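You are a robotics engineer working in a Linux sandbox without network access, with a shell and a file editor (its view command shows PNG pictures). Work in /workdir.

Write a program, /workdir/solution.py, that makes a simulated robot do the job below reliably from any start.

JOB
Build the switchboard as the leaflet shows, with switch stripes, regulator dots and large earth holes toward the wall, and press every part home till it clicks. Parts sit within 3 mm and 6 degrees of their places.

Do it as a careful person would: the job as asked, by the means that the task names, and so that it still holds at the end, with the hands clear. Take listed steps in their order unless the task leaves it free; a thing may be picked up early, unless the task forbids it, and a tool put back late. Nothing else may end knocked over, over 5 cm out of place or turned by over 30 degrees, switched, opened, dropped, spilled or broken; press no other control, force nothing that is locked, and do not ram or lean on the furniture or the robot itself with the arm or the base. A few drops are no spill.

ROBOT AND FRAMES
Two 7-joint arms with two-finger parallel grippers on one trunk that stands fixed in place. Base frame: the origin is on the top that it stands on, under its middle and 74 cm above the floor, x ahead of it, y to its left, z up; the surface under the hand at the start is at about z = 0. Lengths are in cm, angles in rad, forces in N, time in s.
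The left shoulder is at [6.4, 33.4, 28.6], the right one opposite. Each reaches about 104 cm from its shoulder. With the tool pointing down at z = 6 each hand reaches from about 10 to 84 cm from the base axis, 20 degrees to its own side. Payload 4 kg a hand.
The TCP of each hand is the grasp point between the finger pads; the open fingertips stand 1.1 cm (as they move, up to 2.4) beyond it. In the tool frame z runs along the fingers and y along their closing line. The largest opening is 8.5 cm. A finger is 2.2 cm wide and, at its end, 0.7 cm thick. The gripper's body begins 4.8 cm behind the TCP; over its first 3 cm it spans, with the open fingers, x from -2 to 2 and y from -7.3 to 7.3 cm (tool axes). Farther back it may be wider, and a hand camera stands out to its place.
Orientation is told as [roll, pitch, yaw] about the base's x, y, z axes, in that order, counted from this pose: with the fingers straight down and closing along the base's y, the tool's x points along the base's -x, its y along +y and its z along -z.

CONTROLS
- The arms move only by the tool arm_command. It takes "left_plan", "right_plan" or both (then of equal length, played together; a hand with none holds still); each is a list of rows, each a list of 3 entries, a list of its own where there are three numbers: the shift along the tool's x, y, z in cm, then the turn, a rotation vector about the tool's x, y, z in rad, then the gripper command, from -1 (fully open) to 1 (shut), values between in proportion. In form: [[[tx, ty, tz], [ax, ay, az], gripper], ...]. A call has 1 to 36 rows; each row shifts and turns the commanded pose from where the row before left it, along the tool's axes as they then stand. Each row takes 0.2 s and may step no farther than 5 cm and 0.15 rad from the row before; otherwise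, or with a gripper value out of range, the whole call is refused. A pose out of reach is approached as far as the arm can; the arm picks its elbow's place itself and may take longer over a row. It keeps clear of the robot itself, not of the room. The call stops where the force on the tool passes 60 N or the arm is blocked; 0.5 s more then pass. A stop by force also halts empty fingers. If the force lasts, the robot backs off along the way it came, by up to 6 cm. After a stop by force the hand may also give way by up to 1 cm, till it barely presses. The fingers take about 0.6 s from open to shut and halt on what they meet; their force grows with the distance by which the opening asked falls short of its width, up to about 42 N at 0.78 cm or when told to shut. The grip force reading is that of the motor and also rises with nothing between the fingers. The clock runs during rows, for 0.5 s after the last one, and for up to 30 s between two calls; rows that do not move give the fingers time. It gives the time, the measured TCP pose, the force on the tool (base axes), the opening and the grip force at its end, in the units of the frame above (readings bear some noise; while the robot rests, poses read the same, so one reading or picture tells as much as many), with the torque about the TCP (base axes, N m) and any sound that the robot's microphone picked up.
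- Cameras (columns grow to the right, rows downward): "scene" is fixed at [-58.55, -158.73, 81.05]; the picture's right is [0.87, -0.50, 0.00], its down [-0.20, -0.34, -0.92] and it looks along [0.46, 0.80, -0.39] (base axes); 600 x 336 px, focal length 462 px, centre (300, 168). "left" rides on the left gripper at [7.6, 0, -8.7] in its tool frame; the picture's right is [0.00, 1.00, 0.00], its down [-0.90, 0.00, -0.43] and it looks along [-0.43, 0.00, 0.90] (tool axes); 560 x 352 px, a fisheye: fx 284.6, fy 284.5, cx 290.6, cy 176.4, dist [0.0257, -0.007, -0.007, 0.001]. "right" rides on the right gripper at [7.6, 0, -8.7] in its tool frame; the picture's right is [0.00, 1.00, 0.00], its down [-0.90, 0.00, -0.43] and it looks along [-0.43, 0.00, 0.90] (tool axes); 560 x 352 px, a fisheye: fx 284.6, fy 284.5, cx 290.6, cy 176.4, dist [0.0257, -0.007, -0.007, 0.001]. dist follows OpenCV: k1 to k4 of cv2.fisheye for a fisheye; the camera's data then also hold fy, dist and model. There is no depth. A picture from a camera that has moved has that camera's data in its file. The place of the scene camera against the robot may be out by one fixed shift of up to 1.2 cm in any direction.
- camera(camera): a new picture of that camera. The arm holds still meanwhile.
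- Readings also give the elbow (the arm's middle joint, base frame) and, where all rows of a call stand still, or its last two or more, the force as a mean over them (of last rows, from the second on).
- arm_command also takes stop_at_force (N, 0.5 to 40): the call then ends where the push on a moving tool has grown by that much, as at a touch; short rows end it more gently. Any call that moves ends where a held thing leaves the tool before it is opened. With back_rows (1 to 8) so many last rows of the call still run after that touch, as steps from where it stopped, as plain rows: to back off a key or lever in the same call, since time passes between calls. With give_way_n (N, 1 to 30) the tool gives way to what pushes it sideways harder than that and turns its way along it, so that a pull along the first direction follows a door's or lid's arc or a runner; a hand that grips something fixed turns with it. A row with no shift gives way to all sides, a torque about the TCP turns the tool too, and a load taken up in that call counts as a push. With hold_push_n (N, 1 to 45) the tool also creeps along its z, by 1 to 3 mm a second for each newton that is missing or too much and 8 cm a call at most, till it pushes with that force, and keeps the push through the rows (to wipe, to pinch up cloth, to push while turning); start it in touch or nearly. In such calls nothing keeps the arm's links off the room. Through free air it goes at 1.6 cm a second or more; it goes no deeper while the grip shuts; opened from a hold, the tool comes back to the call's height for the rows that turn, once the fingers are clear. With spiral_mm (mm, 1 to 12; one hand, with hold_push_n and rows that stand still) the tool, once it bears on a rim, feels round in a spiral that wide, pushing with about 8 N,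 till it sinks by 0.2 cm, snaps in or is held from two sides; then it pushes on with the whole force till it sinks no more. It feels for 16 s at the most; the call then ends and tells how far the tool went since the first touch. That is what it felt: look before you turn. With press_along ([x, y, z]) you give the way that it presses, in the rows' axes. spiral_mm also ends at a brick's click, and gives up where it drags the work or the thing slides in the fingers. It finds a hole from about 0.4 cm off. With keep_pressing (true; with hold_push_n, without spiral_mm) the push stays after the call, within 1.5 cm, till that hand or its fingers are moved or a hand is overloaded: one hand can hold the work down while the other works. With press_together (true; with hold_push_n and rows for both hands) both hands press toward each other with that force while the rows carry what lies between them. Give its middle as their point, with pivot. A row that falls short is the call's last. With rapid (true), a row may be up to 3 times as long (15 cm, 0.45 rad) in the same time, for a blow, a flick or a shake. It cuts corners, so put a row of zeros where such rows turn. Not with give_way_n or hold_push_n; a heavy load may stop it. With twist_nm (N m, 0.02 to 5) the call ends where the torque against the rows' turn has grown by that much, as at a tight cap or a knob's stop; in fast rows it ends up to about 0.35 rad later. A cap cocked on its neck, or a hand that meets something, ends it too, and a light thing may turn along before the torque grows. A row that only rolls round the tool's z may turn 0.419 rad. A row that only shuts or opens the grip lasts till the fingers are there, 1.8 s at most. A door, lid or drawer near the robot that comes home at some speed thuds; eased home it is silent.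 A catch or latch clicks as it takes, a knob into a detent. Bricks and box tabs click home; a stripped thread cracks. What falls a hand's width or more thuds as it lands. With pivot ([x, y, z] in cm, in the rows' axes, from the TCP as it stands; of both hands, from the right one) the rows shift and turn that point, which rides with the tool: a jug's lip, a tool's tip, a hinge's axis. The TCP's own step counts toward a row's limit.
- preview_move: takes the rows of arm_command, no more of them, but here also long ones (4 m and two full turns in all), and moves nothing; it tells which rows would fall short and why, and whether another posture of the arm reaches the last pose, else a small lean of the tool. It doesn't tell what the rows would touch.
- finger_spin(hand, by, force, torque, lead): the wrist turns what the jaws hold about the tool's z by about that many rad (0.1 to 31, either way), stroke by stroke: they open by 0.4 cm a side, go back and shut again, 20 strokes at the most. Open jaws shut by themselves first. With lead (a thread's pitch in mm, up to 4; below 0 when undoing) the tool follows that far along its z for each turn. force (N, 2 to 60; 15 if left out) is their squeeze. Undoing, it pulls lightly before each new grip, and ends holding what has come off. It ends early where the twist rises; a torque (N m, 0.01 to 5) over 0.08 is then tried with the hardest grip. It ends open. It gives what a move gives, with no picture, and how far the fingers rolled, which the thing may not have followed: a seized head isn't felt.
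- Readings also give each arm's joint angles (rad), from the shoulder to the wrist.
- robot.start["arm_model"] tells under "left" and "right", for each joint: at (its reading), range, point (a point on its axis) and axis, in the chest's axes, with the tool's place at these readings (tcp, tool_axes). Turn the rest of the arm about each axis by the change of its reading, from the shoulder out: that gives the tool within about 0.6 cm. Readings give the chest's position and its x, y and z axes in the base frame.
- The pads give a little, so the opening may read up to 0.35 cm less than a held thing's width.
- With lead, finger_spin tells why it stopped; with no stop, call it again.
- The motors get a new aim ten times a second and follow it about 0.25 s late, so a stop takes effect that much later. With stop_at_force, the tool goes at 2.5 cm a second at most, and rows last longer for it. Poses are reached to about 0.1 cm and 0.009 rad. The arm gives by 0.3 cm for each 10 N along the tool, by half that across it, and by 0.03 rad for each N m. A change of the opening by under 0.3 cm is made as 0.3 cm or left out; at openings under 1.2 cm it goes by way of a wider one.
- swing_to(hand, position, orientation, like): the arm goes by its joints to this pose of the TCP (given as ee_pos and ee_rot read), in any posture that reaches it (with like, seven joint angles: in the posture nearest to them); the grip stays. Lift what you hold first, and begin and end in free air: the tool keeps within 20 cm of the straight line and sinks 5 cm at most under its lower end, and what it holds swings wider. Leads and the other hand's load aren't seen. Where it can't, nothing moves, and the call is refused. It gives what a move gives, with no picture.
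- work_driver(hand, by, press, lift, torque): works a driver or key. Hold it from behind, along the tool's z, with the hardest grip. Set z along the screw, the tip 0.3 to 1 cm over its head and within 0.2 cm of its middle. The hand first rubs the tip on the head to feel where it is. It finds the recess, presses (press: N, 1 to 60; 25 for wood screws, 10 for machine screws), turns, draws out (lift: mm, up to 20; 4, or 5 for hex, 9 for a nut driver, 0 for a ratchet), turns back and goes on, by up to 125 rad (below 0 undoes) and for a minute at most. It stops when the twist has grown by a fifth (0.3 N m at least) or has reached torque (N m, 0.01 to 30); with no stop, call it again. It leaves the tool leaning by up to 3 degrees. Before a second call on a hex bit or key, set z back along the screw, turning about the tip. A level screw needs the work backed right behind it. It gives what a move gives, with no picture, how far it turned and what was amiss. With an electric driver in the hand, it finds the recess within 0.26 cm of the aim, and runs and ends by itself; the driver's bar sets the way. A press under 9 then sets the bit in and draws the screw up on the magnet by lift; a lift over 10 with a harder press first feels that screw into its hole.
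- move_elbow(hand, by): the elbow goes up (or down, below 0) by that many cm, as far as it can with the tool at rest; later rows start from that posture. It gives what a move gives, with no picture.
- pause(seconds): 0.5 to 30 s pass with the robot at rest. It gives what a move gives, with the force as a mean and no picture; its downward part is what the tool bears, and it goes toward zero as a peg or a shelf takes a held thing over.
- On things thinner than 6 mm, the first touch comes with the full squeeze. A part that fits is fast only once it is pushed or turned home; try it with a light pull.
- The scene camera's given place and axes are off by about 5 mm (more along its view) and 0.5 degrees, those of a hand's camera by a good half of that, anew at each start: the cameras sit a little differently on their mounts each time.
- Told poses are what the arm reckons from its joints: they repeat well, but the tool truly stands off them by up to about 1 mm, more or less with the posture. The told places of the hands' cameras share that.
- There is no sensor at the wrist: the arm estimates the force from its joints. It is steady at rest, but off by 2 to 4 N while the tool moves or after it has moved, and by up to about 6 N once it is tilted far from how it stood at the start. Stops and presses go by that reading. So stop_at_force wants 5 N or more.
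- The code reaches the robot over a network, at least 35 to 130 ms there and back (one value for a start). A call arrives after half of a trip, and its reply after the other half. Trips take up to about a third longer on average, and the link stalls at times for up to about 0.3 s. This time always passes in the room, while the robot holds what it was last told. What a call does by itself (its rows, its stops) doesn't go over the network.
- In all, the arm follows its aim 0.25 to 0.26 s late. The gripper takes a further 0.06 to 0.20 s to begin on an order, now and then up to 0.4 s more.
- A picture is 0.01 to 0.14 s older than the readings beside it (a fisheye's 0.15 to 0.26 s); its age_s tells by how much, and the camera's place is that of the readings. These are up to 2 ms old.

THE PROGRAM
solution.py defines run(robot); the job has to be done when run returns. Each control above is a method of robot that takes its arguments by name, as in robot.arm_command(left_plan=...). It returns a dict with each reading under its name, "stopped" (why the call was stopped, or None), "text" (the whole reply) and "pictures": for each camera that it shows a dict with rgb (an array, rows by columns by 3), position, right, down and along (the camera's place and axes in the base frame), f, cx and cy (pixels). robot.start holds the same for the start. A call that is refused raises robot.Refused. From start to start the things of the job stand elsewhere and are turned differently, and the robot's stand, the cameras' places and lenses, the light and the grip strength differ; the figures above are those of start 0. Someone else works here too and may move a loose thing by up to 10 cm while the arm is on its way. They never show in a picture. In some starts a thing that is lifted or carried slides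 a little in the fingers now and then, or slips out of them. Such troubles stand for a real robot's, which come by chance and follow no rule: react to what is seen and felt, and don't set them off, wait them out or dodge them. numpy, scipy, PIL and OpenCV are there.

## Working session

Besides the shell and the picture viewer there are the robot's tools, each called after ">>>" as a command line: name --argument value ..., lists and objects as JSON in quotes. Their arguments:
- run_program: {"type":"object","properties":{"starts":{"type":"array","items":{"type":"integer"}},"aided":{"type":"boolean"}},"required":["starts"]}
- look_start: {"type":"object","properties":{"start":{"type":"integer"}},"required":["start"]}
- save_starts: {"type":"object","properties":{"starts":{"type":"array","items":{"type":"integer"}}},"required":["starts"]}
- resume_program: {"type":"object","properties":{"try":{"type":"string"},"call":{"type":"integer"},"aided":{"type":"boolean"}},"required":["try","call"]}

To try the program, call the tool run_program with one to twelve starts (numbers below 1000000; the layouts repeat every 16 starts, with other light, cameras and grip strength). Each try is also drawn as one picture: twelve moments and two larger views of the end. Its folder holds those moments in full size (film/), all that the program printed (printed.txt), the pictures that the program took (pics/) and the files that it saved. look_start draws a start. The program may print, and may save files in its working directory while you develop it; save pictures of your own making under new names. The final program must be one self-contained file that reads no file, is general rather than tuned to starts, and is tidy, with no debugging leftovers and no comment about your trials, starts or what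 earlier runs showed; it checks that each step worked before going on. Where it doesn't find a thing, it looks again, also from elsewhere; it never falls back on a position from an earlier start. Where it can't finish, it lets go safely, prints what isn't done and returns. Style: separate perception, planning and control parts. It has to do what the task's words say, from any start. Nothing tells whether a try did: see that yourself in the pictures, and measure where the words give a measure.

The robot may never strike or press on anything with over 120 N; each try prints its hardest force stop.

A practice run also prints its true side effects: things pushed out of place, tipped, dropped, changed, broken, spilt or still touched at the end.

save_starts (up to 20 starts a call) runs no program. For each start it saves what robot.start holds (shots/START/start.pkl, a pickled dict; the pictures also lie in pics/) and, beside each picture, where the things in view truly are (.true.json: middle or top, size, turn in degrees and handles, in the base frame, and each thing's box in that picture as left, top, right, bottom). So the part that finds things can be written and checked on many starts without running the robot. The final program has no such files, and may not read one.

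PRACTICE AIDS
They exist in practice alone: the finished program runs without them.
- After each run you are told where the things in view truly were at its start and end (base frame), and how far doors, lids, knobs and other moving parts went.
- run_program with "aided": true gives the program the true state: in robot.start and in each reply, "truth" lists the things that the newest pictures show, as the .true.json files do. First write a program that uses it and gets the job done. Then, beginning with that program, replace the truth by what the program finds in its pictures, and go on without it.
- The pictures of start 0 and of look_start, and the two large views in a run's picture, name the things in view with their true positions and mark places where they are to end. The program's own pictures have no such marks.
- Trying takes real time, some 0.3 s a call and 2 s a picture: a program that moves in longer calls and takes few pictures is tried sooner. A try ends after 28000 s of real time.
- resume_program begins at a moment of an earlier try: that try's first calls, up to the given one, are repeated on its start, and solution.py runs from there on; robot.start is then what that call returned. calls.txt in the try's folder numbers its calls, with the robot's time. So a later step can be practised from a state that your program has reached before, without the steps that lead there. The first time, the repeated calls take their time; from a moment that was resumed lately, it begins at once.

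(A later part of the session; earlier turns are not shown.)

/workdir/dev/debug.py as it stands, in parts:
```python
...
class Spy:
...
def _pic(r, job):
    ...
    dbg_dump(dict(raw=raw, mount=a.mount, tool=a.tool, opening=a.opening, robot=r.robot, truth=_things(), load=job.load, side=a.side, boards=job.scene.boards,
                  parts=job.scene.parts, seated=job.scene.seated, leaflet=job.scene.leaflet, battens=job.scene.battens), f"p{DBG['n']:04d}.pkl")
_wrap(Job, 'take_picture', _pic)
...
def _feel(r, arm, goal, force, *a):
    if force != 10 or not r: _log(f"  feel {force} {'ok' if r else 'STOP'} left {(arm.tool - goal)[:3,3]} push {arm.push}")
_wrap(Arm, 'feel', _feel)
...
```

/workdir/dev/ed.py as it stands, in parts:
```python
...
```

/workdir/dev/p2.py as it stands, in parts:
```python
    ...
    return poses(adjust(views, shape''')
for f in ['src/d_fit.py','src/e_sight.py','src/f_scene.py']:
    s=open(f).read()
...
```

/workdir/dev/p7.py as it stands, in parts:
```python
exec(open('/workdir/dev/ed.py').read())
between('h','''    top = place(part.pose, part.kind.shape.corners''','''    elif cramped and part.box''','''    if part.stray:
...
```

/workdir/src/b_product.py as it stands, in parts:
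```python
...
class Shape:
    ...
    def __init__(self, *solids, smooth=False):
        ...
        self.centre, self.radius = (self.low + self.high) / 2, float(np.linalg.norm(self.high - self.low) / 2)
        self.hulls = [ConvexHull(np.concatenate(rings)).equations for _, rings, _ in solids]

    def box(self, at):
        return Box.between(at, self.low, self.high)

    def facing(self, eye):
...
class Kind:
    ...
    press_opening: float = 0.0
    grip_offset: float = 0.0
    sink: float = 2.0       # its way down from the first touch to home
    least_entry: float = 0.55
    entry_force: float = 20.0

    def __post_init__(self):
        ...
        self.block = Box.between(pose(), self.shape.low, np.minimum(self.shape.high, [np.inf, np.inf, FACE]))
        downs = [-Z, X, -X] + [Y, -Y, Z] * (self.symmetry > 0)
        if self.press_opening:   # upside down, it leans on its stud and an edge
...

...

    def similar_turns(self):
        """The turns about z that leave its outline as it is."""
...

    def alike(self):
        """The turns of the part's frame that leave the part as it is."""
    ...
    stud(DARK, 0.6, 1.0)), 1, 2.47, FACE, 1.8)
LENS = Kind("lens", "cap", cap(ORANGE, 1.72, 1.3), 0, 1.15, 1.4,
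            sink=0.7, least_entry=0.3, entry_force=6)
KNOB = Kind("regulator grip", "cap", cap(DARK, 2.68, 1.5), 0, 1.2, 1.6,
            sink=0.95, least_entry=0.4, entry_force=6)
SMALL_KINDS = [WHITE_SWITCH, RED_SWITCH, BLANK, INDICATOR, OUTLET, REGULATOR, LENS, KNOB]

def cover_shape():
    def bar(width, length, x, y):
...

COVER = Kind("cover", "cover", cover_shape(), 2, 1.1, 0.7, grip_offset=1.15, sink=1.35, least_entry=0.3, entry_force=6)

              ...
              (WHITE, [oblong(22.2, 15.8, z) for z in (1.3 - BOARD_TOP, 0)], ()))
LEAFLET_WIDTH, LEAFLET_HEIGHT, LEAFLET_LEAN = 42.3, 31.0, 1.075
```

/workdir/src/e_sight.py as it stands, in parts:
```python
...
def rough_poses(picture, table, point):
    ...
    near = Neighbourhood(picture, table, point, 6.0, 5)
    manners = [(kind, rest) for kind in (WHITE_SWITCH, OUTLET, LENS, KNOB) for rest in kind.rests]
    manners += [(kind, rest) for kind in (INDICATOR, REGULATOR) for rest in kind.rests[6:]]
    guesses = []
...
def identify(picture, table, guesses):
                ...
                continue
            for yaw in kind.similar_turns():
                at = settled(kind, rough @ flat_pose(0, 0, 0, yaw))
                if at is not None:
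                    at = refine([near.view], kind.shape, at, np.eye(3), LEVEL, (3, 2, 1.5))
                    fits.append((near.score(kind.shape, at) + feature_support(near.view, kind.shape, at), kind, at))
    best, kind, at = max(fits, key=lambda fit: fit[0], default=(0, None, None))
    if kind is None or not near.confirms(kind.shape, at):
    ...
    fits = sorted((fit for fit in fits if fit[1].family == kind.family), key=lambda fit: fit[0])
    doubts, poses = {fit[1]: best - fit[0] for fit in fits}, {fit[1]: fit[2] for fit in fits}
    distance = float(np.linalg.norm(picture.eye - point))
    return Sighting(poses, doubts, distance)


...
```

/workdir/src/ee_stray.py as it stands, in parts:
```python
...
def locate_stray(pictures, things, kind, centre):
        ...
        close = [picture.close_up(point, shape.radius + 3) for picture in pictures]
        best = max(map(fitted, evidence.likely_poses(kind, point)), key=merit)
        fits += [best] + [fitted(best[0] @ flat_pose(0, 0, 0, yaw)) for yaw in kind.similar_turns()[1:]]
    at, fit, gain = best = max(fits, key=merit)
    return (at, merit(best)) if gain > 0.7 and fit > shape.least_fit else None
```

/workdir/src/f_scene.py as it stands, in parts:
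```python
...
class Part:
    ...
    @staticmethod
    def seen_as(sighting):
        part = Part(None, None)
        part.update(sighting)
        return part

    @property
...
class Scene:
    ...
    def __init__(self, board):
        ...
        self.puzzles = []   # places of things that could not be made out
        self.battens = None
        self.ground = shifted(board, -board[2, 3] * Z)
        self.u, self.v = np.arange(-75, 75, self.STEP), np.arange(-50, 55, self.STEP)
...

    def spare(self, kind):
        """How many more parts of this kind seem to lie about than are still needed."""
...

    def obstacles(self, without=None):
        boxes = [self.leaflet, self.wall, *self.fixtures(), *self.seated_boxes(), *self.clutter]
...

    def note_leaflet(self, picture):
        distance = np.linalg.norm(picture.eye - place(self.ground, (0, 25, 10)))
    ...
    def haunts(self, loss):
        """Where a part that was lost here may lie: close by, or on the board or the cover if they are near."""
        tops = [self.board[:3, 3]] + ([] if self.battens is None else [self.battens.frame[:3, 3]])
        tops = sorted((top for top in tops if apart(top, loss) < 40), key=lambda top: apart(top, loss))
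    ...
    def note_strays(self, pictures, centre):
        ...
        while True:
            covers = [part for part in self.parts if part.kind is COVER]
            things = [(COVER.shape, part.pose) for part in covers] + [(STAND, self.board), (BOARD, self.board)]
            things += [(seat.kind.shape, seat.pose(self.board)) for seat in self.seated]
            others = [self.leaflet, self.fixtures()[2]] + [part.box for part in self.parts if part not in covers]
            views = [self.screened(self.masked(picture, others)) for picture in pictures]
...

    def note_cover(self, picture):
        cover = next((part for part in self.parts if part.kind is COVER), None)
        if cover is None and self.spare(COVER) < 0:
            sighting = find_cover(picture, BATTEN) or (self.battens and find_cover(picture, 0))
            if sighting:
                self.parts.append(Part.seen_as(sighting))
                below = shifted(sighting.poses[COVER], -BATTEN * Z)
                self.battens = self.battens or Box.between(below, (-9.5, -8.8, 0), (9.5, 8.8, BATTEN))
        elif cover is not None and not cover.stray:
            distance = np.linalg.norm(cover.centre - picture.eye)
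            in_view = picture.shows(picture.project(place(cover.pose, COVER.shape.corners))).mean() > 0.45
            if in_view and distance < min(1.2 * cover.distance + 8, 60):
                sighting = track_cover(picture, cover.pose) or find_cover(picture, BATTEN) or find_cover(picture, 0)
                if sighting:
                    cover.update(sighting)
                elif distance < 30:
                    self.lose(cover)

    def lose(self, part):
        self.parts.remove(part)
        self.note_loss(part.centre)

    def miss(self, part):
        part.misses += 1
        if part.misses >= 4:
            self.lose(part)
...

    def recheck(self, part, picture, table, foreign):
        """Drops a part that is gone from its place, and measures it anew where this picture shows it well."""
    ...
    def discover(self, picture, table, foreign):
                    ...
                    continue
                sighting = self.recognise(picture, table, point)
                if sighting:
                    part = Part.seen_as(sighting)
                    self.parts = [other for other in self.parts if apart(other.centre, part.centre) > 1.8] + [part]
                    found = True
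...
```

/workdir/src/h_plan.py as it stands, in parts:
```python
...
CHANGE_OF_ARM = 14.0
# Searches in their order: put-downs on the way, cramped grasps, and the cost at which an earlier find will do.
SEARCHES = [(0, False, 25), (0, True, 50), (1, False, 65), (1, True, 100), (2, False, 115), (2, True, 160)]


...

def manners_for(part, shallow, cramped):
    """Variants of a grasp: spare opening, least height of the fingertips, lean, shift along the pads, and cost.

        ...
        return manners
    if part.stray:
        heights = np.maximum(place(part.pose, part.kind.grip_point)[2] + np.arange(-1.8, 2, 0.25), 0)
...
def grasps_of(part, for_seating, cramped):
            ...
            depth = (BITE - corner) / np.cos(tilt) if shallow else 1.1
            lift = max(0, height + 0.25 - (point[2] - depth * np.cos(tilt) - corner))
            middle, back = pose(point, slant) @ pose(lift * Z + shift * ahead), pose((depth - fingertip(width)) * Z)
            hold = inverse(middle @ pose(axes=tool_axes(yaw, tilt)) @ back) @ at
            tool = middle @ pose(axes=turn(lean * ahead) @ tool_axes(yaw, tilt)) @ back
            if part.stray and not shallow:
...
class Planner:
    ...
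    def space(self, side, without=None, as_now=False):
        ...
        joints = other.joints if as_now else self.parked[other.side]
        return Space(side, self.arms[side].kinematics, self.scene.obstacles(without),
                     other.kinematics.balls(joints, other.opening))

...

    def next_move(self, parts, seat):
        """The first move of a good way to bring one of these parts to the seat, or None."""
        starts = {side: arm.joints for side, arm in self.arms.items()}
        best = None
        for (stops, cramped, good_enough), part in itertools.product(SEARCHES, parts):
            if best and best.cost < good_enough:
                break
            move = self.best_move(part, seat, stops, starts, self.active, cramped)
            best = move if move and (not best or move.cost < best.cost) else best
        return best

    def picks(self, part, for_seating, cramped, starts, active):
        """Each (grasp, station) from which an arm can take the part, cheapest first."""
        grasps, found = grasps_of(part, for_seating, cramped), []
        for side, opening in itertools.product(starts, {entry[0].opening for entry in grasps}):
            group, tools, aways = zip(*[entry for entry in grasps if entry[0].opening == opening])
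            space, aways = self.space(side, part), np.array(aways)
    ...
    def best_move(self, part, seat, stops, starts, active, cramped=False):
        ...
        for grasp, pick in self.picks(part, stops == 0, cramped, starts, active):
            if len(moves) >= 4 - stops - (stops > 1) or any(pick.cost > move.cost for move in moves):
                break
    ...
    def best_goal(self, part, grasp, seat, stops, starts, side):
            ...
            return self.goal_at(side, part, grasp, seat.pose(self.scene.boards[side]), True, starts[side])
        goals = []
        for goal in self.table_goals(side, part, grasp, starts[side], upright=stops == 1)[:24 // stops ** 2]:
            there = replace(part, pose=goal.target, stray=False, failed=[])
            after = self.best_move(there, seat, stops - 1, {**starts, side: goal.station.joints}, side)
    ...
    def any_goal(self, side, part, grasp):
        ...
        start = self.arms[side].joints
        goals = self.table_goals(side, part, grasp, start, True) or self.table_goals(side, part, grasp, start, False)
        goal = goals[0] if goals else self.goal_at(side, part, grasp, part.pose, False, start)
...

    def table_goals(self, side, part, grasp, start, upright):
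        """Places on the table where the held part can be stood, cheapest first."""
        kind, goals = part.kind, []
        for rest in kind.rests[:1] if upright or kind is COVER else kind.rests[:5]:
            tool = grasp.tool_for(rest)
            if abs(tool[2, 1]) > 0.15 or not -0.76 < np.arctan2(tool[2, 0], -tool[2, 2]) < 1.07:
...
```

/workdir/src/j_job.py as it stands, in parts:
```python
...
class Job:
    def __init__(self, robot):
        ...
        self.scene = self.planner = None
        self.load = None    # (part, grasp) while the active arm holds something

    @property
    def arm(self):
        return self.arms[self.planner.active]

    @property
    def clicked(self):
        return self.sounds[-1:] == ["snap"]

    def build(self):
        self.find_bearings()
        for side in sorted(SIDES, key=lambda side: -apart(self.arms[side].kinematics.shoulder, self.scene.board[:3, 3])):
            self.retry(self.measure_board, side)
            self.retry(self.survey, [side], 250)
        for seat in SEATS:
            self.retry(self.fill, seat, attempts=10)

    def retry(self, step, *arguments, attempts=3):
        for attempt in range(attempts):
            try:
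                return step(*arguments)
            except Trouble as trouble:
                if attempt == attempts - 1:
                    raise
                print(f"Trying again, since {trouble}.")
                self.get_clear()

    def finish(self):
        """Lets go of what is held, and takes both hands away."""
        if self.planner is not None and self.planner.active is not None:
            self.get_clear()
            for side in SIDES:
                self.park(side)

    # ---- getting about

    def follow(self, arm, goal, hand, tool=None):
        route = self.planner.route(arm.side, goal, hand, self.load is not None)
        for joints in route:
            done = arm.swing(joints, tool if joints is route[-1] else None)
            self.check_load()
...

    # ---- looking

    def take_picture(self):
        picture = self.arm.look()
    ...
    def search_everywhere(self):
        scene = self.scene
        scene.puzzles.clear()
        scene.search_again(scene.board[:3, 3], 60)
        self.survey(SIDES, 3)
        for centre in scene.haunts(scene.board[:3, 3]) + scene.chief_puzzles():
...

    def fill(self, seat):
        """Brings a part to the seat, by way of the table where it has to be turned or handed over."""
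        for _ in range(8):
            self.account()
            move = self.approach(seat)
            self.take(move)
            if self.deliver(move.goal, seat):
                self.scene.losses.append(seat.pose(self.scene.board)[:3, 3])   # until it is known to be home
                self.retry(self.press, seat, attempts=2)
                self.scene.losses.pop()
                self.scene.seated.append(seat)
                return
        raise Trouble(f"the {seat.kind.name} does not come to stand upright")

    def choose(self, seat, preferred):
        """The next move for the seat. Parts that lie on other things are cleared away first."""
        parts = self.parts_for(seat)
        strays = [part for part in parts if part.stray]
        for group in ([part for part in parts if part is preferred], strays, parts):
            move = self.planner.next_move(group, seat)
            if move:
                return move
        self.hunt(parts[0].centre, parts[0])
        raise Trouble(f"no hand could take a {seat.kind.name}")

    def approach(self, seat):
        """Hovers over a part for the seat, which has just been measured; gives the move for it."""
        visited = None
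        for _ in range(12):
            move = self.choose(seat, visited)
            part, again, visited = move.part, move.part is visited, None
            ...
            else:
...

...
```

View /workdir/v/a.png

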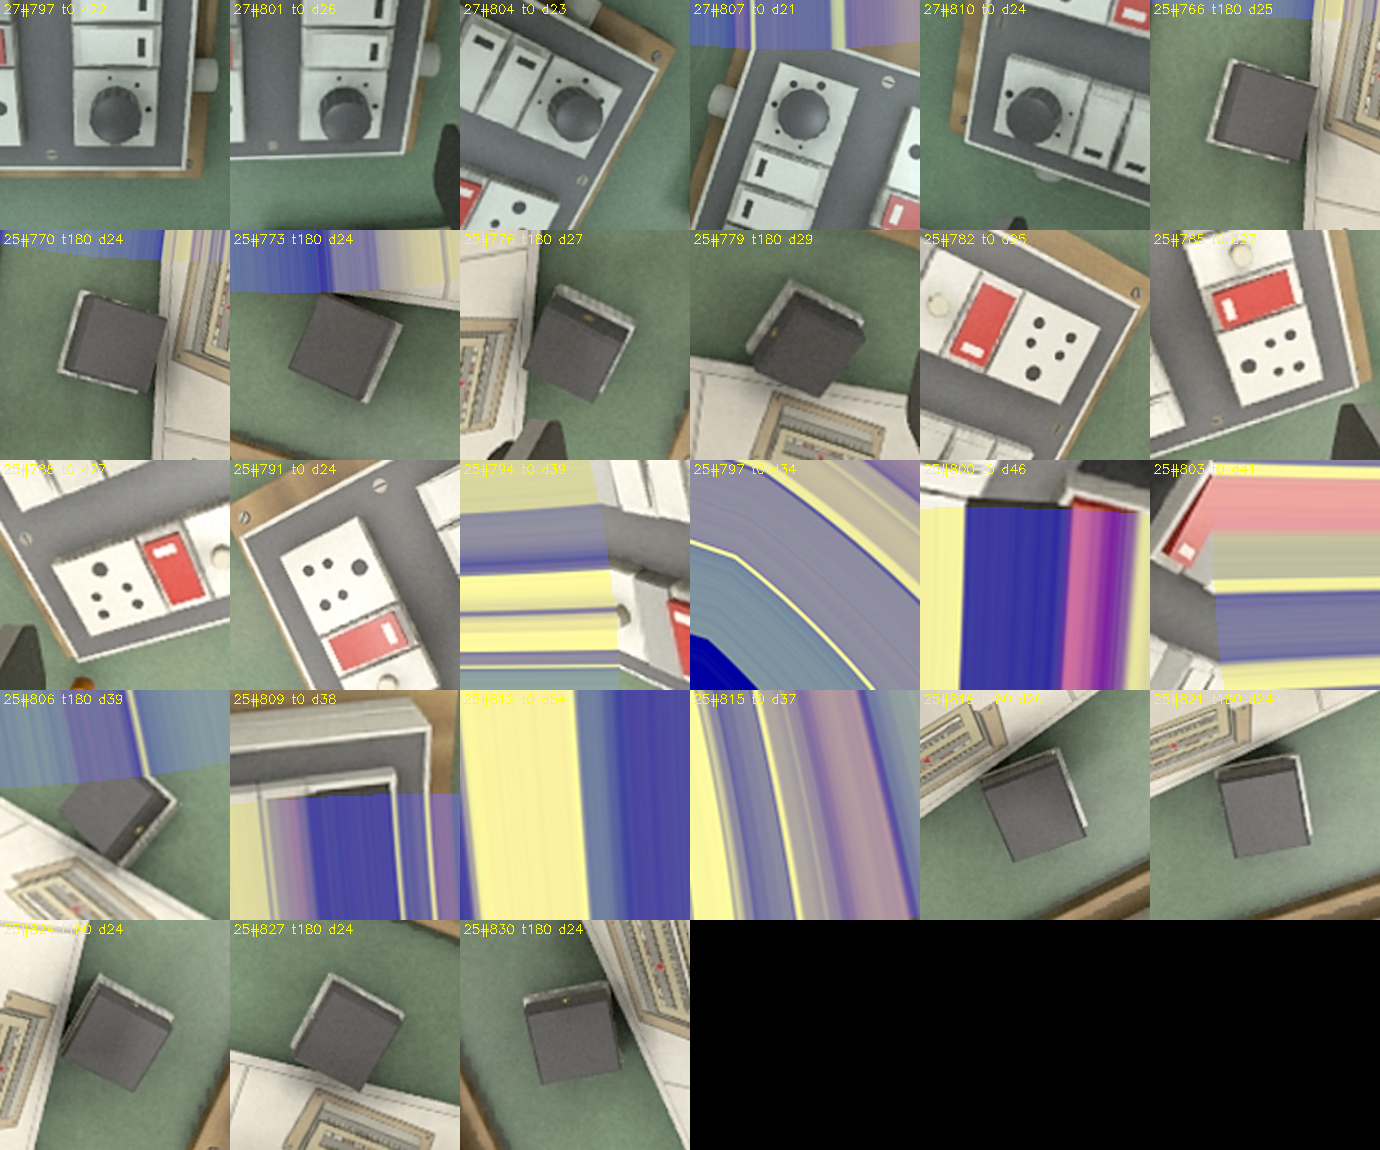

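```bash
cd /workdir; cp -r src dev/src_019; python - <<'E'
exec(open('/workdir/dev/ed.py').read())
# ---- product
sub('b','''        self.hulls = [ConvexHull(np.concatenate(rings)).equations for _, rings, _ in solids]

    def box(self, at):
        return Box.between(at, self.low, self.high)
''','''        self.solids = [np.concatenate(rings) for _, rings, _ in solids]
        self.hulls = [ConvexHull(corners).equations for corners in self.solids]

    def box(self, at):
        return Box.between(at, self.low, self.high)

    def pieces(self, at):
        return [Box.between(at, corners.min(0), corners.max(0)) for corners in self.solids]
''')
sub('b','''    grip_offset: float = 0.0
''','''    grip_offset: float = 0.0
    socket: float = 0.0     # the width of the hole in a cap's foot
''')
sub('b','''[Y, -Y, Z] * (self.symmetry > 0)''','''[Y, -Y] * (self.symmetry > 0) + [Z]''')
between('b','''    def similar_turns(self):''','''    def alike(self):''','''    def lookalikes(self):
        """The turns of the part's frame that leave its outline as it is."""
        if self.family == "cap":
            return [pose(), pose(2 * self.shape.centre, turn(np.pi * X))]
        quarters = range(0, 4, {"narrow": 2, "wide": 1}.get(self.family, 4))
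        return [flat_pose(0, 0, 0, quarter * np.pi / 2) for quarter in quarters]

''')
sub('b','''1.15, 1.4,
            sink=0.7,''','''1.15, 1.4,
            socket=1.15, sink=0.7,''')
sub('b','''1.2, 1.6,
            sink=0.95,''','''1.2, 1.6,
            socket=0.72, sink=0.95,''')
between('b','''def cover_shape():''','''COVER = Kind''','''def bars(material, height, *oblongs):
    """A shape of level bars, each given as width, length and the x and y of its middle."""
    return Shape(*[(material, [oblong(width, length, z, y) + X * x for z in (0, height)], ())
                   for width, length, x, y in oblongs])


FRAME = bars(WHITE, 0.7, (18.6, COVER_BAR, 0, 0), (18.6, 2.1, 0, 7.15), (18.6, 2.1, 0, -7.15),
             (2.1, 16.4, 10.35, 0), (2.1, 16.4, -10.35, 0))
''')
sub('b','''COVER = Kind("cover", "cover", cover_shape(), 2,''','''COVER = Kind("cover", "cover", FRAME, 2,''')
sub('b','''LEAFLET_WIDTH, LEAFLET_HEIGHT''','''COVER_REST = bars(WOOD, BATTEN, (1.5, 14.3, 7.5, 0), (1.5, 14.3, -7.5, 0), (13.5, 1.4, 0, 0))
LEAFLET_WIDTH, LEAFLET_HEIGHT''')
# ---- sight
sub('e','''for kind in (WHITE_SWITCH, OUTLET, LENS, KNOB) for rest in kind.rests]
''','''for kind in (WHITE_SWITCH, OUTLET) for rest in kind.rests]
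    manners += [(kind, rest) for kind in (LENS, KNOB) for rest in kind.rests[:3]]
''')
sub('e','''            for yaw in kind.similar_turns():
                at = settled(kind, rough @ flat_pose(0, 0, 0, yaw))
                if at is not None:
                    at = refine([near.view], kind.shape, at, np.eye(3), LEVEL, (3, 2, 1.5))
                    fits.append((near.score(kind.shape, at) + feature_support(near.view, kind.shape, at), kind, at))
''','''            for at in [settled(kind, rough @ change) for change in kind.lookalikes()]:
                if at is not None:
                    at = refine([near.view], kind.shape, at, np.eye(3), LEVEL, (3, 2, 1.5))
                    fits.append((near.score(kind.shape, at) + feature_support(near.view, kind.shape, at), kind, at))
''')
open('src/e_sight.py','a').write('''

def socket_contrast(view, kind, at):
    """How squarely a cap's top faces the view, and how much darker than its rim the middle of the visible end is."""
    facing = unit(view.eye - place(at, kind.shape.centre)) @ at[:3, 2]
    radius, _, height = kind.shape.high
    rings = [disc(width, height * (facing > 0)) for width in (0.55 * kind.socket, radius + kind.socket / 2)]
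    hole, rim = np.median(colour_features(sample(view.rgb, view.project(place(at, rings))))[..., 0], 1)
    return facing, rim - hole
''')
sub('ee','''[fitted(best[0] @ flat_pose(0, 0, 0, yaw)) for yaw in kind.similar_turns()[1:]]''','''[fitted(best[0] @ change) for change in kind.lookalikes()[1:]]''')
E
cat > dev/t30.py <<'E'
exec(open('/workdir/dev/lib.py').read())
out=[]
runs=[(18,s) for s in range(16,28)] if sys.argv[1]=='a' else [(19,s) for s in range(28,40)]
for run in runs:
    for f in sorted(glob.glob(rdir(run)+'/p*.pkl'))[::1 if run[0]==18 else 2]:
        n=int(f[-8:-4]); d=dload(run,f[-9:-4]); T=[t for t in d['truth'] if t['name'] in('orange lens','regulator grip') and (t['tilt']<8 or t['tilt']>172) and t['centre'][2]<1]
        if not T: continue
        p,d=dpic(run,n)
        for t in T:
            k=NAMES[t['name']]; c=np.array(t['centre']); dist=np.linalg.norm(p.eye-c)
            if dist>45 or not p.shows(p.project(c+grid([-2,2],[-2,2],[0]))).all(): continue
            v=p.close_up(c,4.6); at=refine([v],k.shape,flat_pose(*c[:2],0,0),np.eye(3),LEVEL,(3,2,1.5))
            if agreement(v,k.shape,at)<.3: continue
            out.append((k is LENS,t['tilt']>90,dist,*socket_contrast(v,k,at),run[1],n))
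np.save(f'/tmp/s{sys.argv[1]}.npy',out)
E
python dev/t30.py a & python dev/t30.py b; wait; python - <<'E'
import numpy as np
A=np.concatenate([np.load('/tmp/sa.npy'),np.load('/tmp/sb.npy')]); np.set_printoptions(precision=2,suppress=True)
for lens in (1,0):
  for up in (0,1):
    for lo,hi in ((0,22),(22,32),(32,45)):
      for f0,f1 in ((.3,.7),(.7,1)):
        m=(A[:,0]==lens)&(A[:,1]==up)&(A[:,2]>lo)&(A[:,2]<=hi)&(A[:,3]>f0)&(A[:,3]<=f1)
        if m.any(): print('lens' if lens else 'knob','down' if up else 'up',hi,f1,m.sum(),np.percentile(A[m,4],[0,5,50,95,100]))
E
```

```text
lens up 22 0.7 4 [0.05 0.06 0.17 0.24 0.24]
lens up 22 1 51 [-0.17  0.03  0.17  0.26  0.29]
lens up 32 0.7 66 [-0.23 -0.14  0.11  0.23  0.24]
lens up 32 1 106 [-0.18 -0.09  0.14  0.23  0.29]
lens up 45 0.7 153 [-0.2  -0.09  0.06  0.18  0.22]
lens up 45 1 86 [-0.22 -0.04  0.12  0.22  0.24]
lens down 22 1 6 [1.02 1.03 1.09 1.14 1.15]
lens down 32 1 41 [0.33 0.42 0.96 1.11 1.17]
knob up 22 0.7 15 [-0.2  -0.11  0.01  0.09  0.09]
knob up 22 1 40 [-0.3  -0.19 -0.01  0.1   0.15]
knob up 32 0.7 91 [-0.28 -0.2   0.    0.06  0.07]
knob up 32 1 81 [-0.32 -0.2  -0.01  0.08  0.11]
knob up 45 0.7 145 [-0.37 -0.31 -0.03  0.06  0.14]
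knob up 45 1 71 [-0.29 -0.21 -0.01  0.03  0.05]
knob down 22 1 10 [1.7  1.72 1.85 2.14 2.18]
knob down 32 1 2 [1.1  1.11 1.25 1.39 1.41]
```

```bash
cd /workdir; python - <<'E'
exec(open('/workdir/dev/ed.py').read())
sub('b','''        if self.family == "cap":
            return [pose(), pose(2 * self.shape.centre, turn(np.pi * X))]
''','')
between('e','''

def socket_contrast''',None,'''

def socket_at_foot(views, kind, at):
    """The pose turned end over end if the views show that a cap's socket is at its other end."""
    radius, _, height = kind.shape.high
    evidence = 0.0
    for view in views if kind.socket else []:
        facing = unit(view.eye - place(at, kind.shape.centre)) @ at[:3, 2]
        rings = place(at, [disc(width, height * (facing > 0)) for width in (0.55 * kind.socket, radius + kind.socket / 2)])
        if view.shows(view.project(rings)).all() and not view.screened(rings[0]).any():
            hole, rim = np.median(colour_features(sample(view.rgb, view.project(rings)))[..., 0], 1)
            evidence += np.sign(facing) * ramp(abs(facing), 0.3, 0.7) * (rim - hole - 0.45)
    return at @ pose(height * Z, turn(np.pi * X)) if evidence > 0.05 else at
''')
sub('e','''    doubts, poses = {fit[1]: best - fit[0] for fit in fits}, {fit[1]: fit[2] for fit in fits}
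    distance = float(np.linalg.norm(picture.eye - point))
    return Sighting(poses, doubts, distance)
''','''    if kind.socket:
        fits = [(best, kind, socket_at_foot([near.view], kind, at))]
    doubts, poses = {fit[1]: best - fit[0] for fit in fits}, {fit[1]: fit[2] for fit in fits}
    return Sighting(poses, doubts, float(np.linalg.norm(picture.eye - point)))
''')
E
grep -n "doubts" src/f_scene.py | head -20
```

```text
125:    doubts: dict = field(default_factory=dict)
154:        self.doubts = {kind: 0.4 * self.doubts.get(kind, 0) + weight * doubt for kind, doubt in sighting.doubts.items()}
157:        self.become(min(self.doubts, key=self.doubts.get))
164:        return (self.doubts.get(kind, 1e4) - min(self.doubts.values())) * (1 if self.upright else 0.25)
203:            part.become(wanted[column] if column < len(wanted) else min(part.doubts, key=part.doubts.get))
```

```bash
cd /workdir; python - <<'E'
exec(open('/workdir/dev/ed.py').read())
sub('e','''    if kind.socket:
        fits = [(best, kind, socket_at_foot([near.view], kind, at))]
    doubts, poses = {fit[1]: best - fit[0] for fit in fits}, {fit[1]: fit[2] for fit in fits}
''','''    doubts = {kind: best - score for score, kind, _ in fits}
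    poses = {kind: socket_at_foot([near.view], kind, at) for _, kind, at in fits}
''')
sub('ee','''        best = max(map(fitted, evidence.likely_poses(kind, point)), key=merit)
''','''        best = max(map(fitted, evidence.likely_poses(kind, point)), key=merit)
        best = socket_at_foot(close, kind, best[0]), *best[1:]
''')
# ---- scene
sub('f','''        self.battens = None
''','''        self.cover_rest = None
''')
between('f','''    def obstacles(self, without=None):''','''    def note_leaflet''','''    def obstacles(self, without=None, exact=False):
        """Boxes around all known things but one part. Exact ones leave the cover's windows and its rest open."""
        things = [(part.kind.shape, part.pose) for part in self.parts
                  if without is None or part.identity is not without.identity]
        if self.cover_rest is not None and (without is None or without.kind is not COVER):
            things.append((COVER_REST, self.cover_rest))
        boxes = [self.leaflet, self.wall, *self.fixtures(), *self.seated_boxes(), *self.clutter]
        for shape, at in things:
            boxes += shape.pieces(at) if exact and shape in (FRAME, COVER_REST) else [shape.box(at)]
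        return boxes

''')
sub('f','''([] if self.battens is None else [self.battens.frame[:3, 3]])''','''([] if self.cover_rest is None else [self.cover_rest[:3, 3]])''')
between('f','''    def note_cover(self, picture):''','''    def lose(self''','''    def note_cover(self, picture):
        cover = self.cover
        if cover is None and self.spare(COVER) < 0:
            sighting = find_cover(picture, BATTEN) or (self.cover_rest is not None and find_cover(picture, 0))
            if sighting:
                self.parts.append(Part.seen_as(sighting))
                self.note_rest(sighting)
        elif cover is not None and not cover.stray:
            distance = np.linalg.norm(cover.centre - picture.eye)
            in_view = picture.shows(picture.project(place(cover.pose, FRAME.corners))).mean() > 0.45
            if in_view and distance < min(1.2 * cover.distance + 8, 60):
                sighting = track_cover(picture, cover.pose) or find_cover(picture, BATTEN) or find_cover(picture, 0)
                if sighting:
                    cover.update(sighting)
                    self.note_rest(sighting)
                elif distance < 30:
                    self.lose(cover)

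    def note_rest(self, sighting):
        """The rest is where the cover lies at first."""
        below = shifted(sighting.poses[COVER], -BATTEN * Z)
        if self.cover_rest is None or pose_gap(below, self.cover_rest)[0] < 1.2:
            self.cover_rest = below

''')
sub('f','''    def spare(self, kind):''','''    @property
    def cover(self):
        return next((part for part in self.parts if part.kind is COVER), None)

    def open_seat(self, kind):
        return next(seat for seat in SEATS if seat.kind is kind and seat not in self.seated)

    def fallen_into(self, seat):
        """A stray part that lies in the mouth of this seat, the right way round, or None."""
        kind, home = seat.kind, seat.pose(self.board)
        for part in [part for part in self.parts if part.stray and part.kind is kind]:
            angle = min(pose_gap(part.pose @ alike, home)[1] for alike in kind.alike())
            offset = part.centre - place(home, kind.shape.centre)
            if np.hypot(*offset[:2]) < 0.35 and offset[2] < kind.sink - kind.least_entry and angle < 0.3:
                return part
        return None

    def spare(self, kind):''')
sub('f','''            covers = [part for part in self.parts if part.kind is COVER]
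            things = [(COVER.shape, part.pose) for part in covers] + [(STAND, self.board), (BOARD, self.board)]
''','''            things = ([(FRAME, self.cover.pose)] if self.cover else []) + [(STAND, self.board), (BOARD, self.board)]
''')
sub('f','''[part.box for part in self.parts if part not in covers]''','''[part.box for part in self.parts if part is not self.cover]''')
sub('f','''                sighting = self.recognise(picture, table, point)
                if sighting:
                    part = Part.seen_as(sighting)
''','''                part = self.completed(picture, table, point) or Part.seen_as(self.recognise(picture, table, point))
                if part:
''')
sub('f','''    def seen_as(sighting):
        part = Part(None, None)
''','''    def seen_as(sighting):
        if sighting is None:
            return None
        part = Part(None, None)
''')
sub('f','''    def recheck(self, part, picture, table, foreign):''','''    def completed(self, picture, table, point):
        """The larger part that this point and a known part beside it both belong to, if there is one."""
        for piece in self.parts:
            if piece.kind.family == "narrow" and apart(piece.centre, point) < 3.5:
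                whole = Part.seen_as(self.recognise(picture, table, point, piece))
                if whole and whole.kind.family == "wide" and apart(whole.centre, piece.centre) < 1.8:
                    return whole
        return None

    def recheck(self, part, picture, table, foreign):''')
# ---- planner
sub('h','''self.scene.obstacles(without),
''','''self.scene.obstacles(without, exact=True),
''')
sub('h','''# Searches in their order: put-downs on the way, cramped grasps, and the cost at which an earlier find will do.
SEARCHES = [(0, False, 25), (0, True, 50), (1, False, 65), (1, True, 100), (2, False, 115), (2, True, 160)]
''','''ANYHOW = 3    # for a number of put-downs: into the open first, with no plan beyond that
# Searches in their order: put-downs on the way, cramped grasps, and the cost at which an earlier find will do.
SEARCHES = [(0, False, 25), (0, True, 50), (1, False, 65), (1, True, 100), (2, False, 115), (2, True, 160),
            (ANYHOW, True, np.inf)]
''')
between('h','''def manners_for(part, shallow, cramped):''','''    if part.stray:''','''def manners_for(part, for_seating, cramped):
    """Variants of a grasp: spare opening, least height of the fingertips, lean, shift along the pads, and cost.

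    For cramped places the fingers may also open less, stay higher, lean to one side or take the part off its middle.
    """
    manners = [(1.3, 0, 0, 0, 0)] + [(0.7, 0, 0, 0, 18)] * cramped
    if for_seating:
        return manners
    if part.kind is COVER:
        return manners + [(1.0, 0, 0, shift, 20 + 8 * abs(shift)) for shift in np.arange(-9, 9.1, 1.5) if cramped]
''')
sub('h','''manners_for(part, shallow, cramped)
''','''manners_for(part, for_seating, cramped)
''')
sub('h','''            lift = max(0, height + 0.25 - (point[2] - depth * np.cos(tilt) - corner))
''','''            lift = max(0, height + 0.25 - (point[2] - depth * np.cos(tilt) - corner))
            if kind is COVER and abs(place(inverse(at), point + shift * ahead)[0]) > 8:
                continue
''')
between('h','''    def next_move(self, parts, seat):''','''    def picks(self''','''    def next_move(self, parts, seat):
        """The first move of a good way to bring one of these parts to the seat, or None.

        Parts of another kind are only brought to the table.
        """
        starts = {side: arm.joints for side, arm in self.arms.items()}
        best = None
        for (stops, cramped, good_enough), part in itertools.product(SEARCHES, parts):
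            if best and best.cost < good_enough:
                break
            if part.kind is seat.kind or stops == ANYHOW:
                move = self.best_move(part, seat, stops, starts, self.active, cramped)
                best = move if move and (not best or move.cost < best.cost) else best
        return best

''')
sub('h','''len(moves) >= 4 - stops - (stops > 1) or''','''len(moves) >= max(1, 4 - stops - (stops > 1)) or''')
sub('h','''        goals = []
        for goal in self.table_goals(side, part, grasp, starts[side], upright=stops == 1)[:24 // stops ** 2]:
''','''        places, goals = self.table_goals(side, part, grasp, starts[side], upright=stops == 1), []
        if stops == ANYHOW:
            return next((goal for goal in places if apart(goal.target[:3, 3], part.centre) > 6), None)
        for goal in places[:24 // stops ** 2]:
''')
sub('h','''        for rest in kind.rests[:1] if upright or kind is COVER else kind.rests[:5]:
''','''        for rest in kind.rests[:1] if upright or kind is COVER else kind.rests:
''')
sub('f','''    def open_seat(self, kind):
        return next(seat for seat in SEATS if seat.kind is kind and seat not in self.seated)

''','')
E
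grep -n "battens" src/*.py dev/debug.py dev/x_drop.py | cut -c1-120
```

```text
src/f_scene.py:109:    """The cover near a rough pose, lying level on the battens or on the table; None if it does not s
dev/debug.py:57:                  parts=job.scene.parts, seated=job.scene.seated, leaflet=job.scene.leaflet, battens=job
dev/x_drop.py:8:    if i == 15: off = unit((sc.battens.frame[:3, 3] - here) * [1, 1, 0]) * rng.uniform(1, 22) + Z
dev/x_drop.py:13:        want = flat_pose(*(sc.battens.frame[:2, 3] + rng.uniform(-7, 7, 2)), 3.5, 0)
```

```bash
cd /workdir; python - <<'E'
exec(open('/workdir/dev/ed.py').read())
sub('h','''        places, goals = self.table_goals(side, part, grasp, starts[side], upright=stops == 1), []
''','''        places, goals = self.table_goals(side, part, grasp, starts[side], stops), []
''')
sub('h','''self.table_goals(side, part, grasp, start, True) or self.table_goals(side, part, grasp, start, False)''',
 '''self.table_goals(side, part, grasp, start, 1) or self.table_goals(side, part, grasp, start, ANYHOW)''')
sub('h','''    def table_goals(self, side, part, grasp, start, upright):
        """Places on the table where the held part can be stood, cheapest first."""
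        kind, goals = part.kind, []
        for rest in kind.rests[:1] if upright or kind is COVER else kind.rests:
''','''    def table_goals(self, side, part, grasp, start, stops):
        """Places on the table where the held part can be stood, cheapest first. At its last stop it stands upright."""
        kind, goals = part.kind, []
        rests = [rest for rest in kind.rests if stops == ANYHOW or rest[2, 2] > -0.5]
        for rest in rests[:1] if stops == 1 or kind is COVER else rests:
''')
# ---- job
between('j','''    def retry(self, step''','''    # ---- getting about''','''    def retry(self, step, *arguments, attempts=3):
        for attempt in range(attempts):
            try:
                if attempt:
                    self.get_clear()
                return step(*arguments)
            except Trouble as trouble:
                if attempt == attempts - 1:
                    raise
                print(f"Trying again, since {trouble}.")

    def finish(self):
        """Lets go of what is held, and takes both hands away."""
        if self.planner is None or self.planner.active is None:
            return
        try:
            self.get_clear()
        except Trouble:
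            self.let_go()
        for side in SIDES:
            self.retry(self.park, side)

''')
sub('j','''    # ---- looking

    def take_picture''','''    def let_go(self):
        """Sets the load down on whatever is under it."""
        arm, above = self.arm, self.arm.aim
        if self.load is not None:
            arm.feel(shifted(above, (2.5 - above[2, 3]) * Z), 8, 1.5)
            self.load = None
            arm.grip(min(arm.opening + 1, WIDEST))
            arm.back_off(above)

    # ---- looking

    def take_picture''')
sub('j','''        scene.puzzles.clear()
''','''        scene.puzzles.clear()
        scene.parts = [part for part in scene.parts if part.stray or part.kind is COVER]
''')
between('j','''    def fill(self, seat):''','''    def approach(self, seat):''','''    def fill(self, seat):
        """Brings a part to the seat, by way of the table where it has to be turned or handed over."""
        scene = self.scene
        for _ in range(8):
            self.account()
            fallen = scene.fallen_into(seat)
            if fallen and seat not in self.pressed:
                scene.parts.remove(fallen)
                self.sounds.clear()
            else:
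                move = self.approach(seat)
                self.take(move)
                if not self.deliver(move.goal, seat):
                    continue
            self.pressed.append(seat)
            scene.losses.append(seat.pose(scene.board)[:3, 3])   # until it is known to be home
            self.retry(self.press, seat, attempts=2)
            scene.losses.pop()
            scene.seated.append(seat)
            return
        raise Trouble(f"the {seat.kind.name} does not come to stand upright")

    def choose(self, seat, preferred):
        """The next move for the seat. What lies on the board is cleared away first, and the cover if it is in the way."""
        scene, parts = self.scene, self.parts_for(seat)
        strays = [part for part in scene.parts if part.stray and (part in parts or scene.on_board(part))]
        over = [part for part in scene.parts if part.kind is COVER and part.box.distance(parts[0].centre) < 2]
        for group in ([part for part in strays + parts + over if part is preferred], strays, parts, over):
            move = self.planner.next_move(group, seat)
            if move:
                return move
        self.hunt(parts[0].centre, parts[0])
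        raise Trouble(f"no hand could take a {seat.kind.name}")

''')
sub('j','''        self.load = None    # (part, grasp) while the active arm holds something
''','''        self.load = None    # (part, grasp) while the active arm holds something
        self.pressed = []   # the seats at which a part has been pressed
''')
sub('f','''    def fallen_into(self, seat):''','''    def on_board(self, part):
        return self.fixtures()[0].distance(part.centre * [1, 1, 0] + Z) < 1

    def fallen_into(self, seat):''')
sub('j','''        arm.grip(0)
        if abs(arm.opening - grasp.width) > 0.45:
            arm.grip(grasp.opening)
            arm.back_off(move.pick.hover)
            raise Trouble(f"the fingers did not get the {part.kind.name}")
''','''        for opening in [grasp.width - 0.9] * (grasp.width > 2.1) + [0]:
            arm.grip(opening)
            if abs(arm.opening - grasp.width) > 0.45:
                arm.grip(grasp.opening)
                arm.back_off(move.pick.hover)
                raise Trouble(f"the fingers did not get the {part.kind.name}")
''')
sub('j','''                break
        raise Trouble(f"the {part.kind.name} does not go into its place")''','''                self.scene.losses.append(goal.target[:3, 3])   # a missing part may lie there
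                break
        raise Trouble(f"the {part.kind.name} does not go into its place")''')
sub('j','''        arm.line(shifted(home, (kind.sink + 0.9) * Z))
        arm.feel(shifted(home, max(0.0, 0.1 - tips) * Z), kind.entry_force, 0.25)
        self.check_load()
        if kind.sink - kind.least_entry < arm.tool[2, 3] - home[2, 3] < kind.sink + 0.3:
''','''        if arm.feel(shifted(home, (kind.sink + 0.9) * Z), 10, 0.6):
            arm.feel(shifted(home, max(0.0, 0.1 - tips) * Z), kind.entry_force, 0.25)
        self.check_load()
        if kind.sink - kind.least_entry < arm.tool[2, 3] - home[2, 3] < kind.sink + 0.3:
''')
sub('j','''        arm.line(shifted(home, (kind.sink + 0.3) * Z))
        arm.feel(shifted(home, -0.7 * Z), 22, 0.25)
''','''        if arm.feel(shifted(home, (kind.sink + 0.3) * Z), 12, 0.6):
            arm.feel(shifted(home, -0.7 * Z), 22, 0.25)
''')
sub('dev/debug.py','battens=job.scene.battens','rest=job.scene.cover_rest')
sub('dev/debug.py',"if force != 10 or not r:","if force not in (10, 12) or not r:")
sub('dev/x_drop.py','sc.battens.frame[:3, 3]','sc.cover_rest[:3, 3]')
sub('dev/x_drop.py','sc.battens.frame[:2, 3]','sc.cover_rest[:2, 3]')
E
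cat >> dev/lib.py <<'E'
def old_scene(sc):
    if not hasattr(sc,'cover_rest'):
        sc.cover_rest=shifted(sc.battens.frame,-.8*Z); c=sc.cover
        if c and apart(c.centre,sc.cover_rest[:3,3])<1.2: sc.cover_rest=shifted(c.pose,-BATTEN*Z)
    return sc
E
cat > dev/t31.py <<'E'
exec(open('/workdir/dev/lib.py').read())
for s,n in ((16,762),(17,474),(20,965),(26,868),(25,None)):
    if n is None: n=[int(l.split('#')[1].split()[0]) for l in open(rdir((18,s))+'/log.txt') if 'no hand' in l][0]
    job=dload((18,s),f't{n:04d}'); sc=old_scene(job.scene); seat=next(x for x in SEATS if x not in sc.seated); P=[p for p in sc.parts if p.kind is seat.kind]
    t0=time.time(); m=job.planner.next_move(P,seat)
    print(s,len(P),P[0].kind.name,P[0].stray,round(P[0].pose[2,2],2),place(inverse(sc.cover_rest),P[0].centre),f'{time.time()-t0:.0f}s',m and (m.pick.side,round(m.cost),round(m.grasp.width,1),round(m.grasp.opening,1),'tip',place(inverse(m.grasp.hold),Z*fingertip(m.grasp.width)),'down',m.pick.tool[:3,2],round(m.goal.target[2,2],1),m.goal.seating))
    if seat.kind is not COVER:
        t0=time.time(); m=job.planner.next_move([sc.cover],seat); print('   cover aside',f'{time.time()-t0:.0f}s',m and (round(m.cost),place(inverse(sc.ground),m.goal.target[:3,3])))
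E
python dev/t31.py
```

```text
16 1 lens True 1.0 [-3.61  3.02  0.77] 4s ('right', 106, 1.7, 3.0, 'tip', array([-0.01,  0.  ,  0.6 ]), 'down', array([ 0.  ,  0.02, -1.  ]), np.float64(1.0), False)
   cover aside 0s (222, array([ 45., -18.,   0.]))
17 1 white switch True 0.1 [-1.78  3.29  1.14] 1s ('right', 126, 4.5, 5.5, 'tip', array([ 0.07, -0.  ,  1.36]), 'down', array([-0.27, -0.39, -0.88]), np.float64(1.0), False)
   cover aside 0s (252, array([ 47., -24.,   0.]))
20 1 lens True -0.98 [-4.87 -4.51  0.92] 5s None
   cover aside 0s (222, array([-41., -24.,   0.]))
26 1 cover True 1.0 [-20.25   0.84   6.05] 1s ('left', 375, 2.8, 3.8, 'tip', array([-6.35,  0.  ,  0.35]), 'down', array([ 0.06, -0.06, -1.  ]), np.float64(1.0), False)
25 1 outlet True -1.0 [ 34.26 -11.33   1.56] 4s ('right', 36, 4.5, 5.8, 'tip', array([-0.19,  0.  ,  1.08]), 'down', array([ 0.13,  0.12, -0.98]), np.float64(-1.0), False)
   cover aside 0s (213, array([ 31., -22.,   0.]))
```

```bash
cd /workdir; cat > dev/t32.py <<'E'
exec(open('/workdir/dev/lib.py').read())
KIND={k.name:k for k in SMALL_KINDS+[COVER]}; NAMES['switchboard cover']=COVER
def cases(runs):
    out=[]
    for run in runs:
        seen=set()
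        for l in open(rdir(run)+'/log.txt'):
            m=re.search(r'#(\d+) +STRAY (.*) (\d) views at \[(.*?)\]',l)
            if not m: continue
            n,k,c=int(m[1]),KIND[m[2]],np.array(m[4].split(),float)
            ns=[x for x in (int(f[-8:-4]) for f in sorted(glob.glob(rdir(run)+'/p*.pkl'))) if x<=n][-int(m[3]):]
            D=[dload(run,f'p{x:04d}') for x in ns]; d=D[-1]; board=d['boards'][d['side']]
            T={tuple(t['centre']):t for e in D for t in e['truth'] if NAMES.get(t['name']) is k and apart(t['centre'],c)<19}.values()
            T=[t for t in T if not any(np.linalg.norm(t['centre']-p.centre)<.8 for p in d['parts'] if not p.stray) and not any(np.linalg.norm(t['centre']-place(s.pose(board),s.kind.shape.centre))<.4 for s in d['seated'])]
            key=(k.name,tuple(np.round(T[0]['centre'])) if T else (tuple(np.round(c/10)),len(d['seated'])))
            if key in seen: continue
            seen.add(key); out.append((run,ns,k.name,c,T[:1]))
    return out
def setup(run,ns):
    P=[dpic(run,x)[0] for x in ns]; d=dload(run,f'p{ns[-1]:04d}'); sc=Scene(d['boards'][d['side']]); sc.parts=[p for p in d['parts'] if not p.stray]; sc.seated=d['seated']; sc.leaflet=d['leaflet']
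    things=([(FRAME,sc.cover.pose)] if sc.cover else [])+[(STAND,sc.board),(BOARD,sc.board)]+[(s.kind.shape,s.pose(sc.board)) for s in sc.seated]
    others=[sc.leaflet,sc.fixtures()[2]]+[p.box for p in sc.parts if p is not sc.cover]
    return [sc.screened(sc.masked(p,others)) for p in P],things,sc
if __name__=='__main__':
    if not os.path.exists('/tmp/cases.pkl'): pickle.dump(cases([(18,s) for s in range(16,28)]+[(19,s) for s in range(28,40)]),open('/tmp/cases.pkl','wb'))
    C=pickle.load(open('/tmp/cases.pkl','rb')); a=sys.argv[1]
    for i in (range(int(a),len(C),2) if len(sys.argv)==2 else map(int,sys.argv[2:])):
        run,ns,name,c,T=C[i]; k=KIND[name]; V,things,sc=setup(run,ns); t0=time.time(); r=locate_stray(V,things,k,c)
        s=f'{i} {run[1]}#{ns[-1]} {name[:6]} {time.time()-t0:.0f}s '
        if T:
            t=T[0]; s+=f"true z{t['centre'][2]} t{t['tilt']} "
            if r: e=np.linalg.norm(place(r[0],k.shape.centre)-t['centre']); dt=np.degrees(np.arccos(r[0][2,2]))-t['tilt']; s+=f'e{e:.2f} dt{dt:.0f} m{r[1]:.2f}'+(' BAD' if e>.35 or abs(dt)>12 else ' ok')
            else: s+='MISS'
        else: s+=f'PHANTOM {r[1]:.2f} {place(r[0],k.shape.centre)}' if r else 'none ok'
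        print(s,flush=True)
E
rm -f /tmp/cases.pkl; python dev/t32.py x 0 >/dev/null; (timeout 560 python dev/t32.py 0 > /tmp/a.txt 2>&1 & timeout 560 python dev/t32.py 1 > /tmp/b.txt 2>&1; wait); cat /tmp/a.txt /tmp/b.txt | sort -n > /tmp/c.txt; grep -c "none ok" /tmp/c.txt; grep -v "none ok" /tmp/c.txt | grep " ok" | sed -E 's/.* m([0-9.]+).*/\1/' | sort -n | tr '\n' ' '; echo; grep -v " ok" /tmp/c.txt
```

```text
13
0.93 1.00 1.08 1.11 1.22 1.48 1.51 1.64 1.76 1.82 1.85 1.98 2.14 2.25 2.25 2.34 2.48 2.60 2.71 2.72 3.35 3.54 3.62 3.73 4.54 
12 19#301 blank 6s true z6.1 t5 e1.22 dt-2 m0.88 BAD
16 20#344 white  6s true z5.9 t27 e0.72 dt-18 m1.16 BAD
20 21#312 white  4s true z5.0 t82 MISS
26 22#402 regula 7s true z2.0 t0 MISS
38 26#156 white  5s true z6.3 t7 MISS
42 27#810 regula 5s true z7.0 t0 e6.08 dt53 m0.35 BAD
```

```bash
cd /workdir; cat > dev/t33.py <<'E'
__name__='x'; exec(open('/workdir/dev/t32.py').read())
C=pickle.load(open('/tmp/cases.pkl','rb')); ims=[]
for i in map(int,sys.argv[1:]):
    run,ns,name,c,T=C[i]; k=KIND[name]; V,things,sc=setup(run,ns); tc=np.array(T[0]['centre'])
    views=[p.close_up(c,24,8) for p in V]; G=[gains(v,table_colours(v),backdrop_of(v,things)) for v in views]
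    print(i,'true',place(inverse(sc.ground),tc),'peaks',[(p-tc).round(1).tolist() for p in Evidence(views,G,c,20,.5).peaks(k.shape,5)])
    r=locate_stray(V,things,k,c)
    for p in V[:4]: ims.append(overlay(p.close_up(tc,5),r and k.shape,r and r[0],200,str(i)))
    for p in V[:3]:
        v=p.close_up(tc,5); g=gains(v,np.median(table_colours(p.close_up(c,24,8)).reshape(-1,3),0),backdrop_of(v,things)); rows=np.isin(np.arange(len(LOOKS))//2,k.shape.materials[1:])
        ims.append(cv2.cvtColor(cv2.resize(np.clip(128+16*g[...,rows].max(-1),0,255).astype(np.uint8),(200,200)),cv2.COLOR_GRAY2BGR))
sheet(ims,7)
E
python dev/t33.py 12 16 20 38 42
```

```text
12 true [-1.18  3.63  6.1 ] peaks [[0.2, 0.1, -0.3], [-21.8, 11.6, 4.2], [-17.3, -23.4, 4.2], [-13.8, -23.4, 5.2], [17.7, -18.4, 4.2]]
16 true [1.11 3.49 5.9 ] peaks [[-0.2, -0.2, -0.2], [13.8, 22.8, 4.8], [-21.7, 20.3, 3.8], [-21.7, -9.2, 5.4], [-16.2, -16.7, 4.4]]
20 true [6.97 3.3  5.  ] peaks [[-0.3, -0.8, 1.2], [-17.3, 21.7, 5.8], [16.7, 26.7, 6.2], [-10.8, -12.8, 6.2], [-17.3, -5.3, 6.2]]
38 true [-5.64  3.59  6.3 ] peaks [[0.1, 0.0, -0.0], [-2.4, -2.5, -1.0], [0.1, -5.5, -6.0], [9.1, 6.5, -6.0], [10.6, 3.0, -6.0]]
42 true [6.85 3.74 7.  ] peaks [[-6.0, 0.8, -1.2], [-8.0, 2.8, -1.2], [-9.5, 4.2, -1.2], [-4.5, -0.8, -1.2], [-11.0, 5.8, -1.2]]
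```

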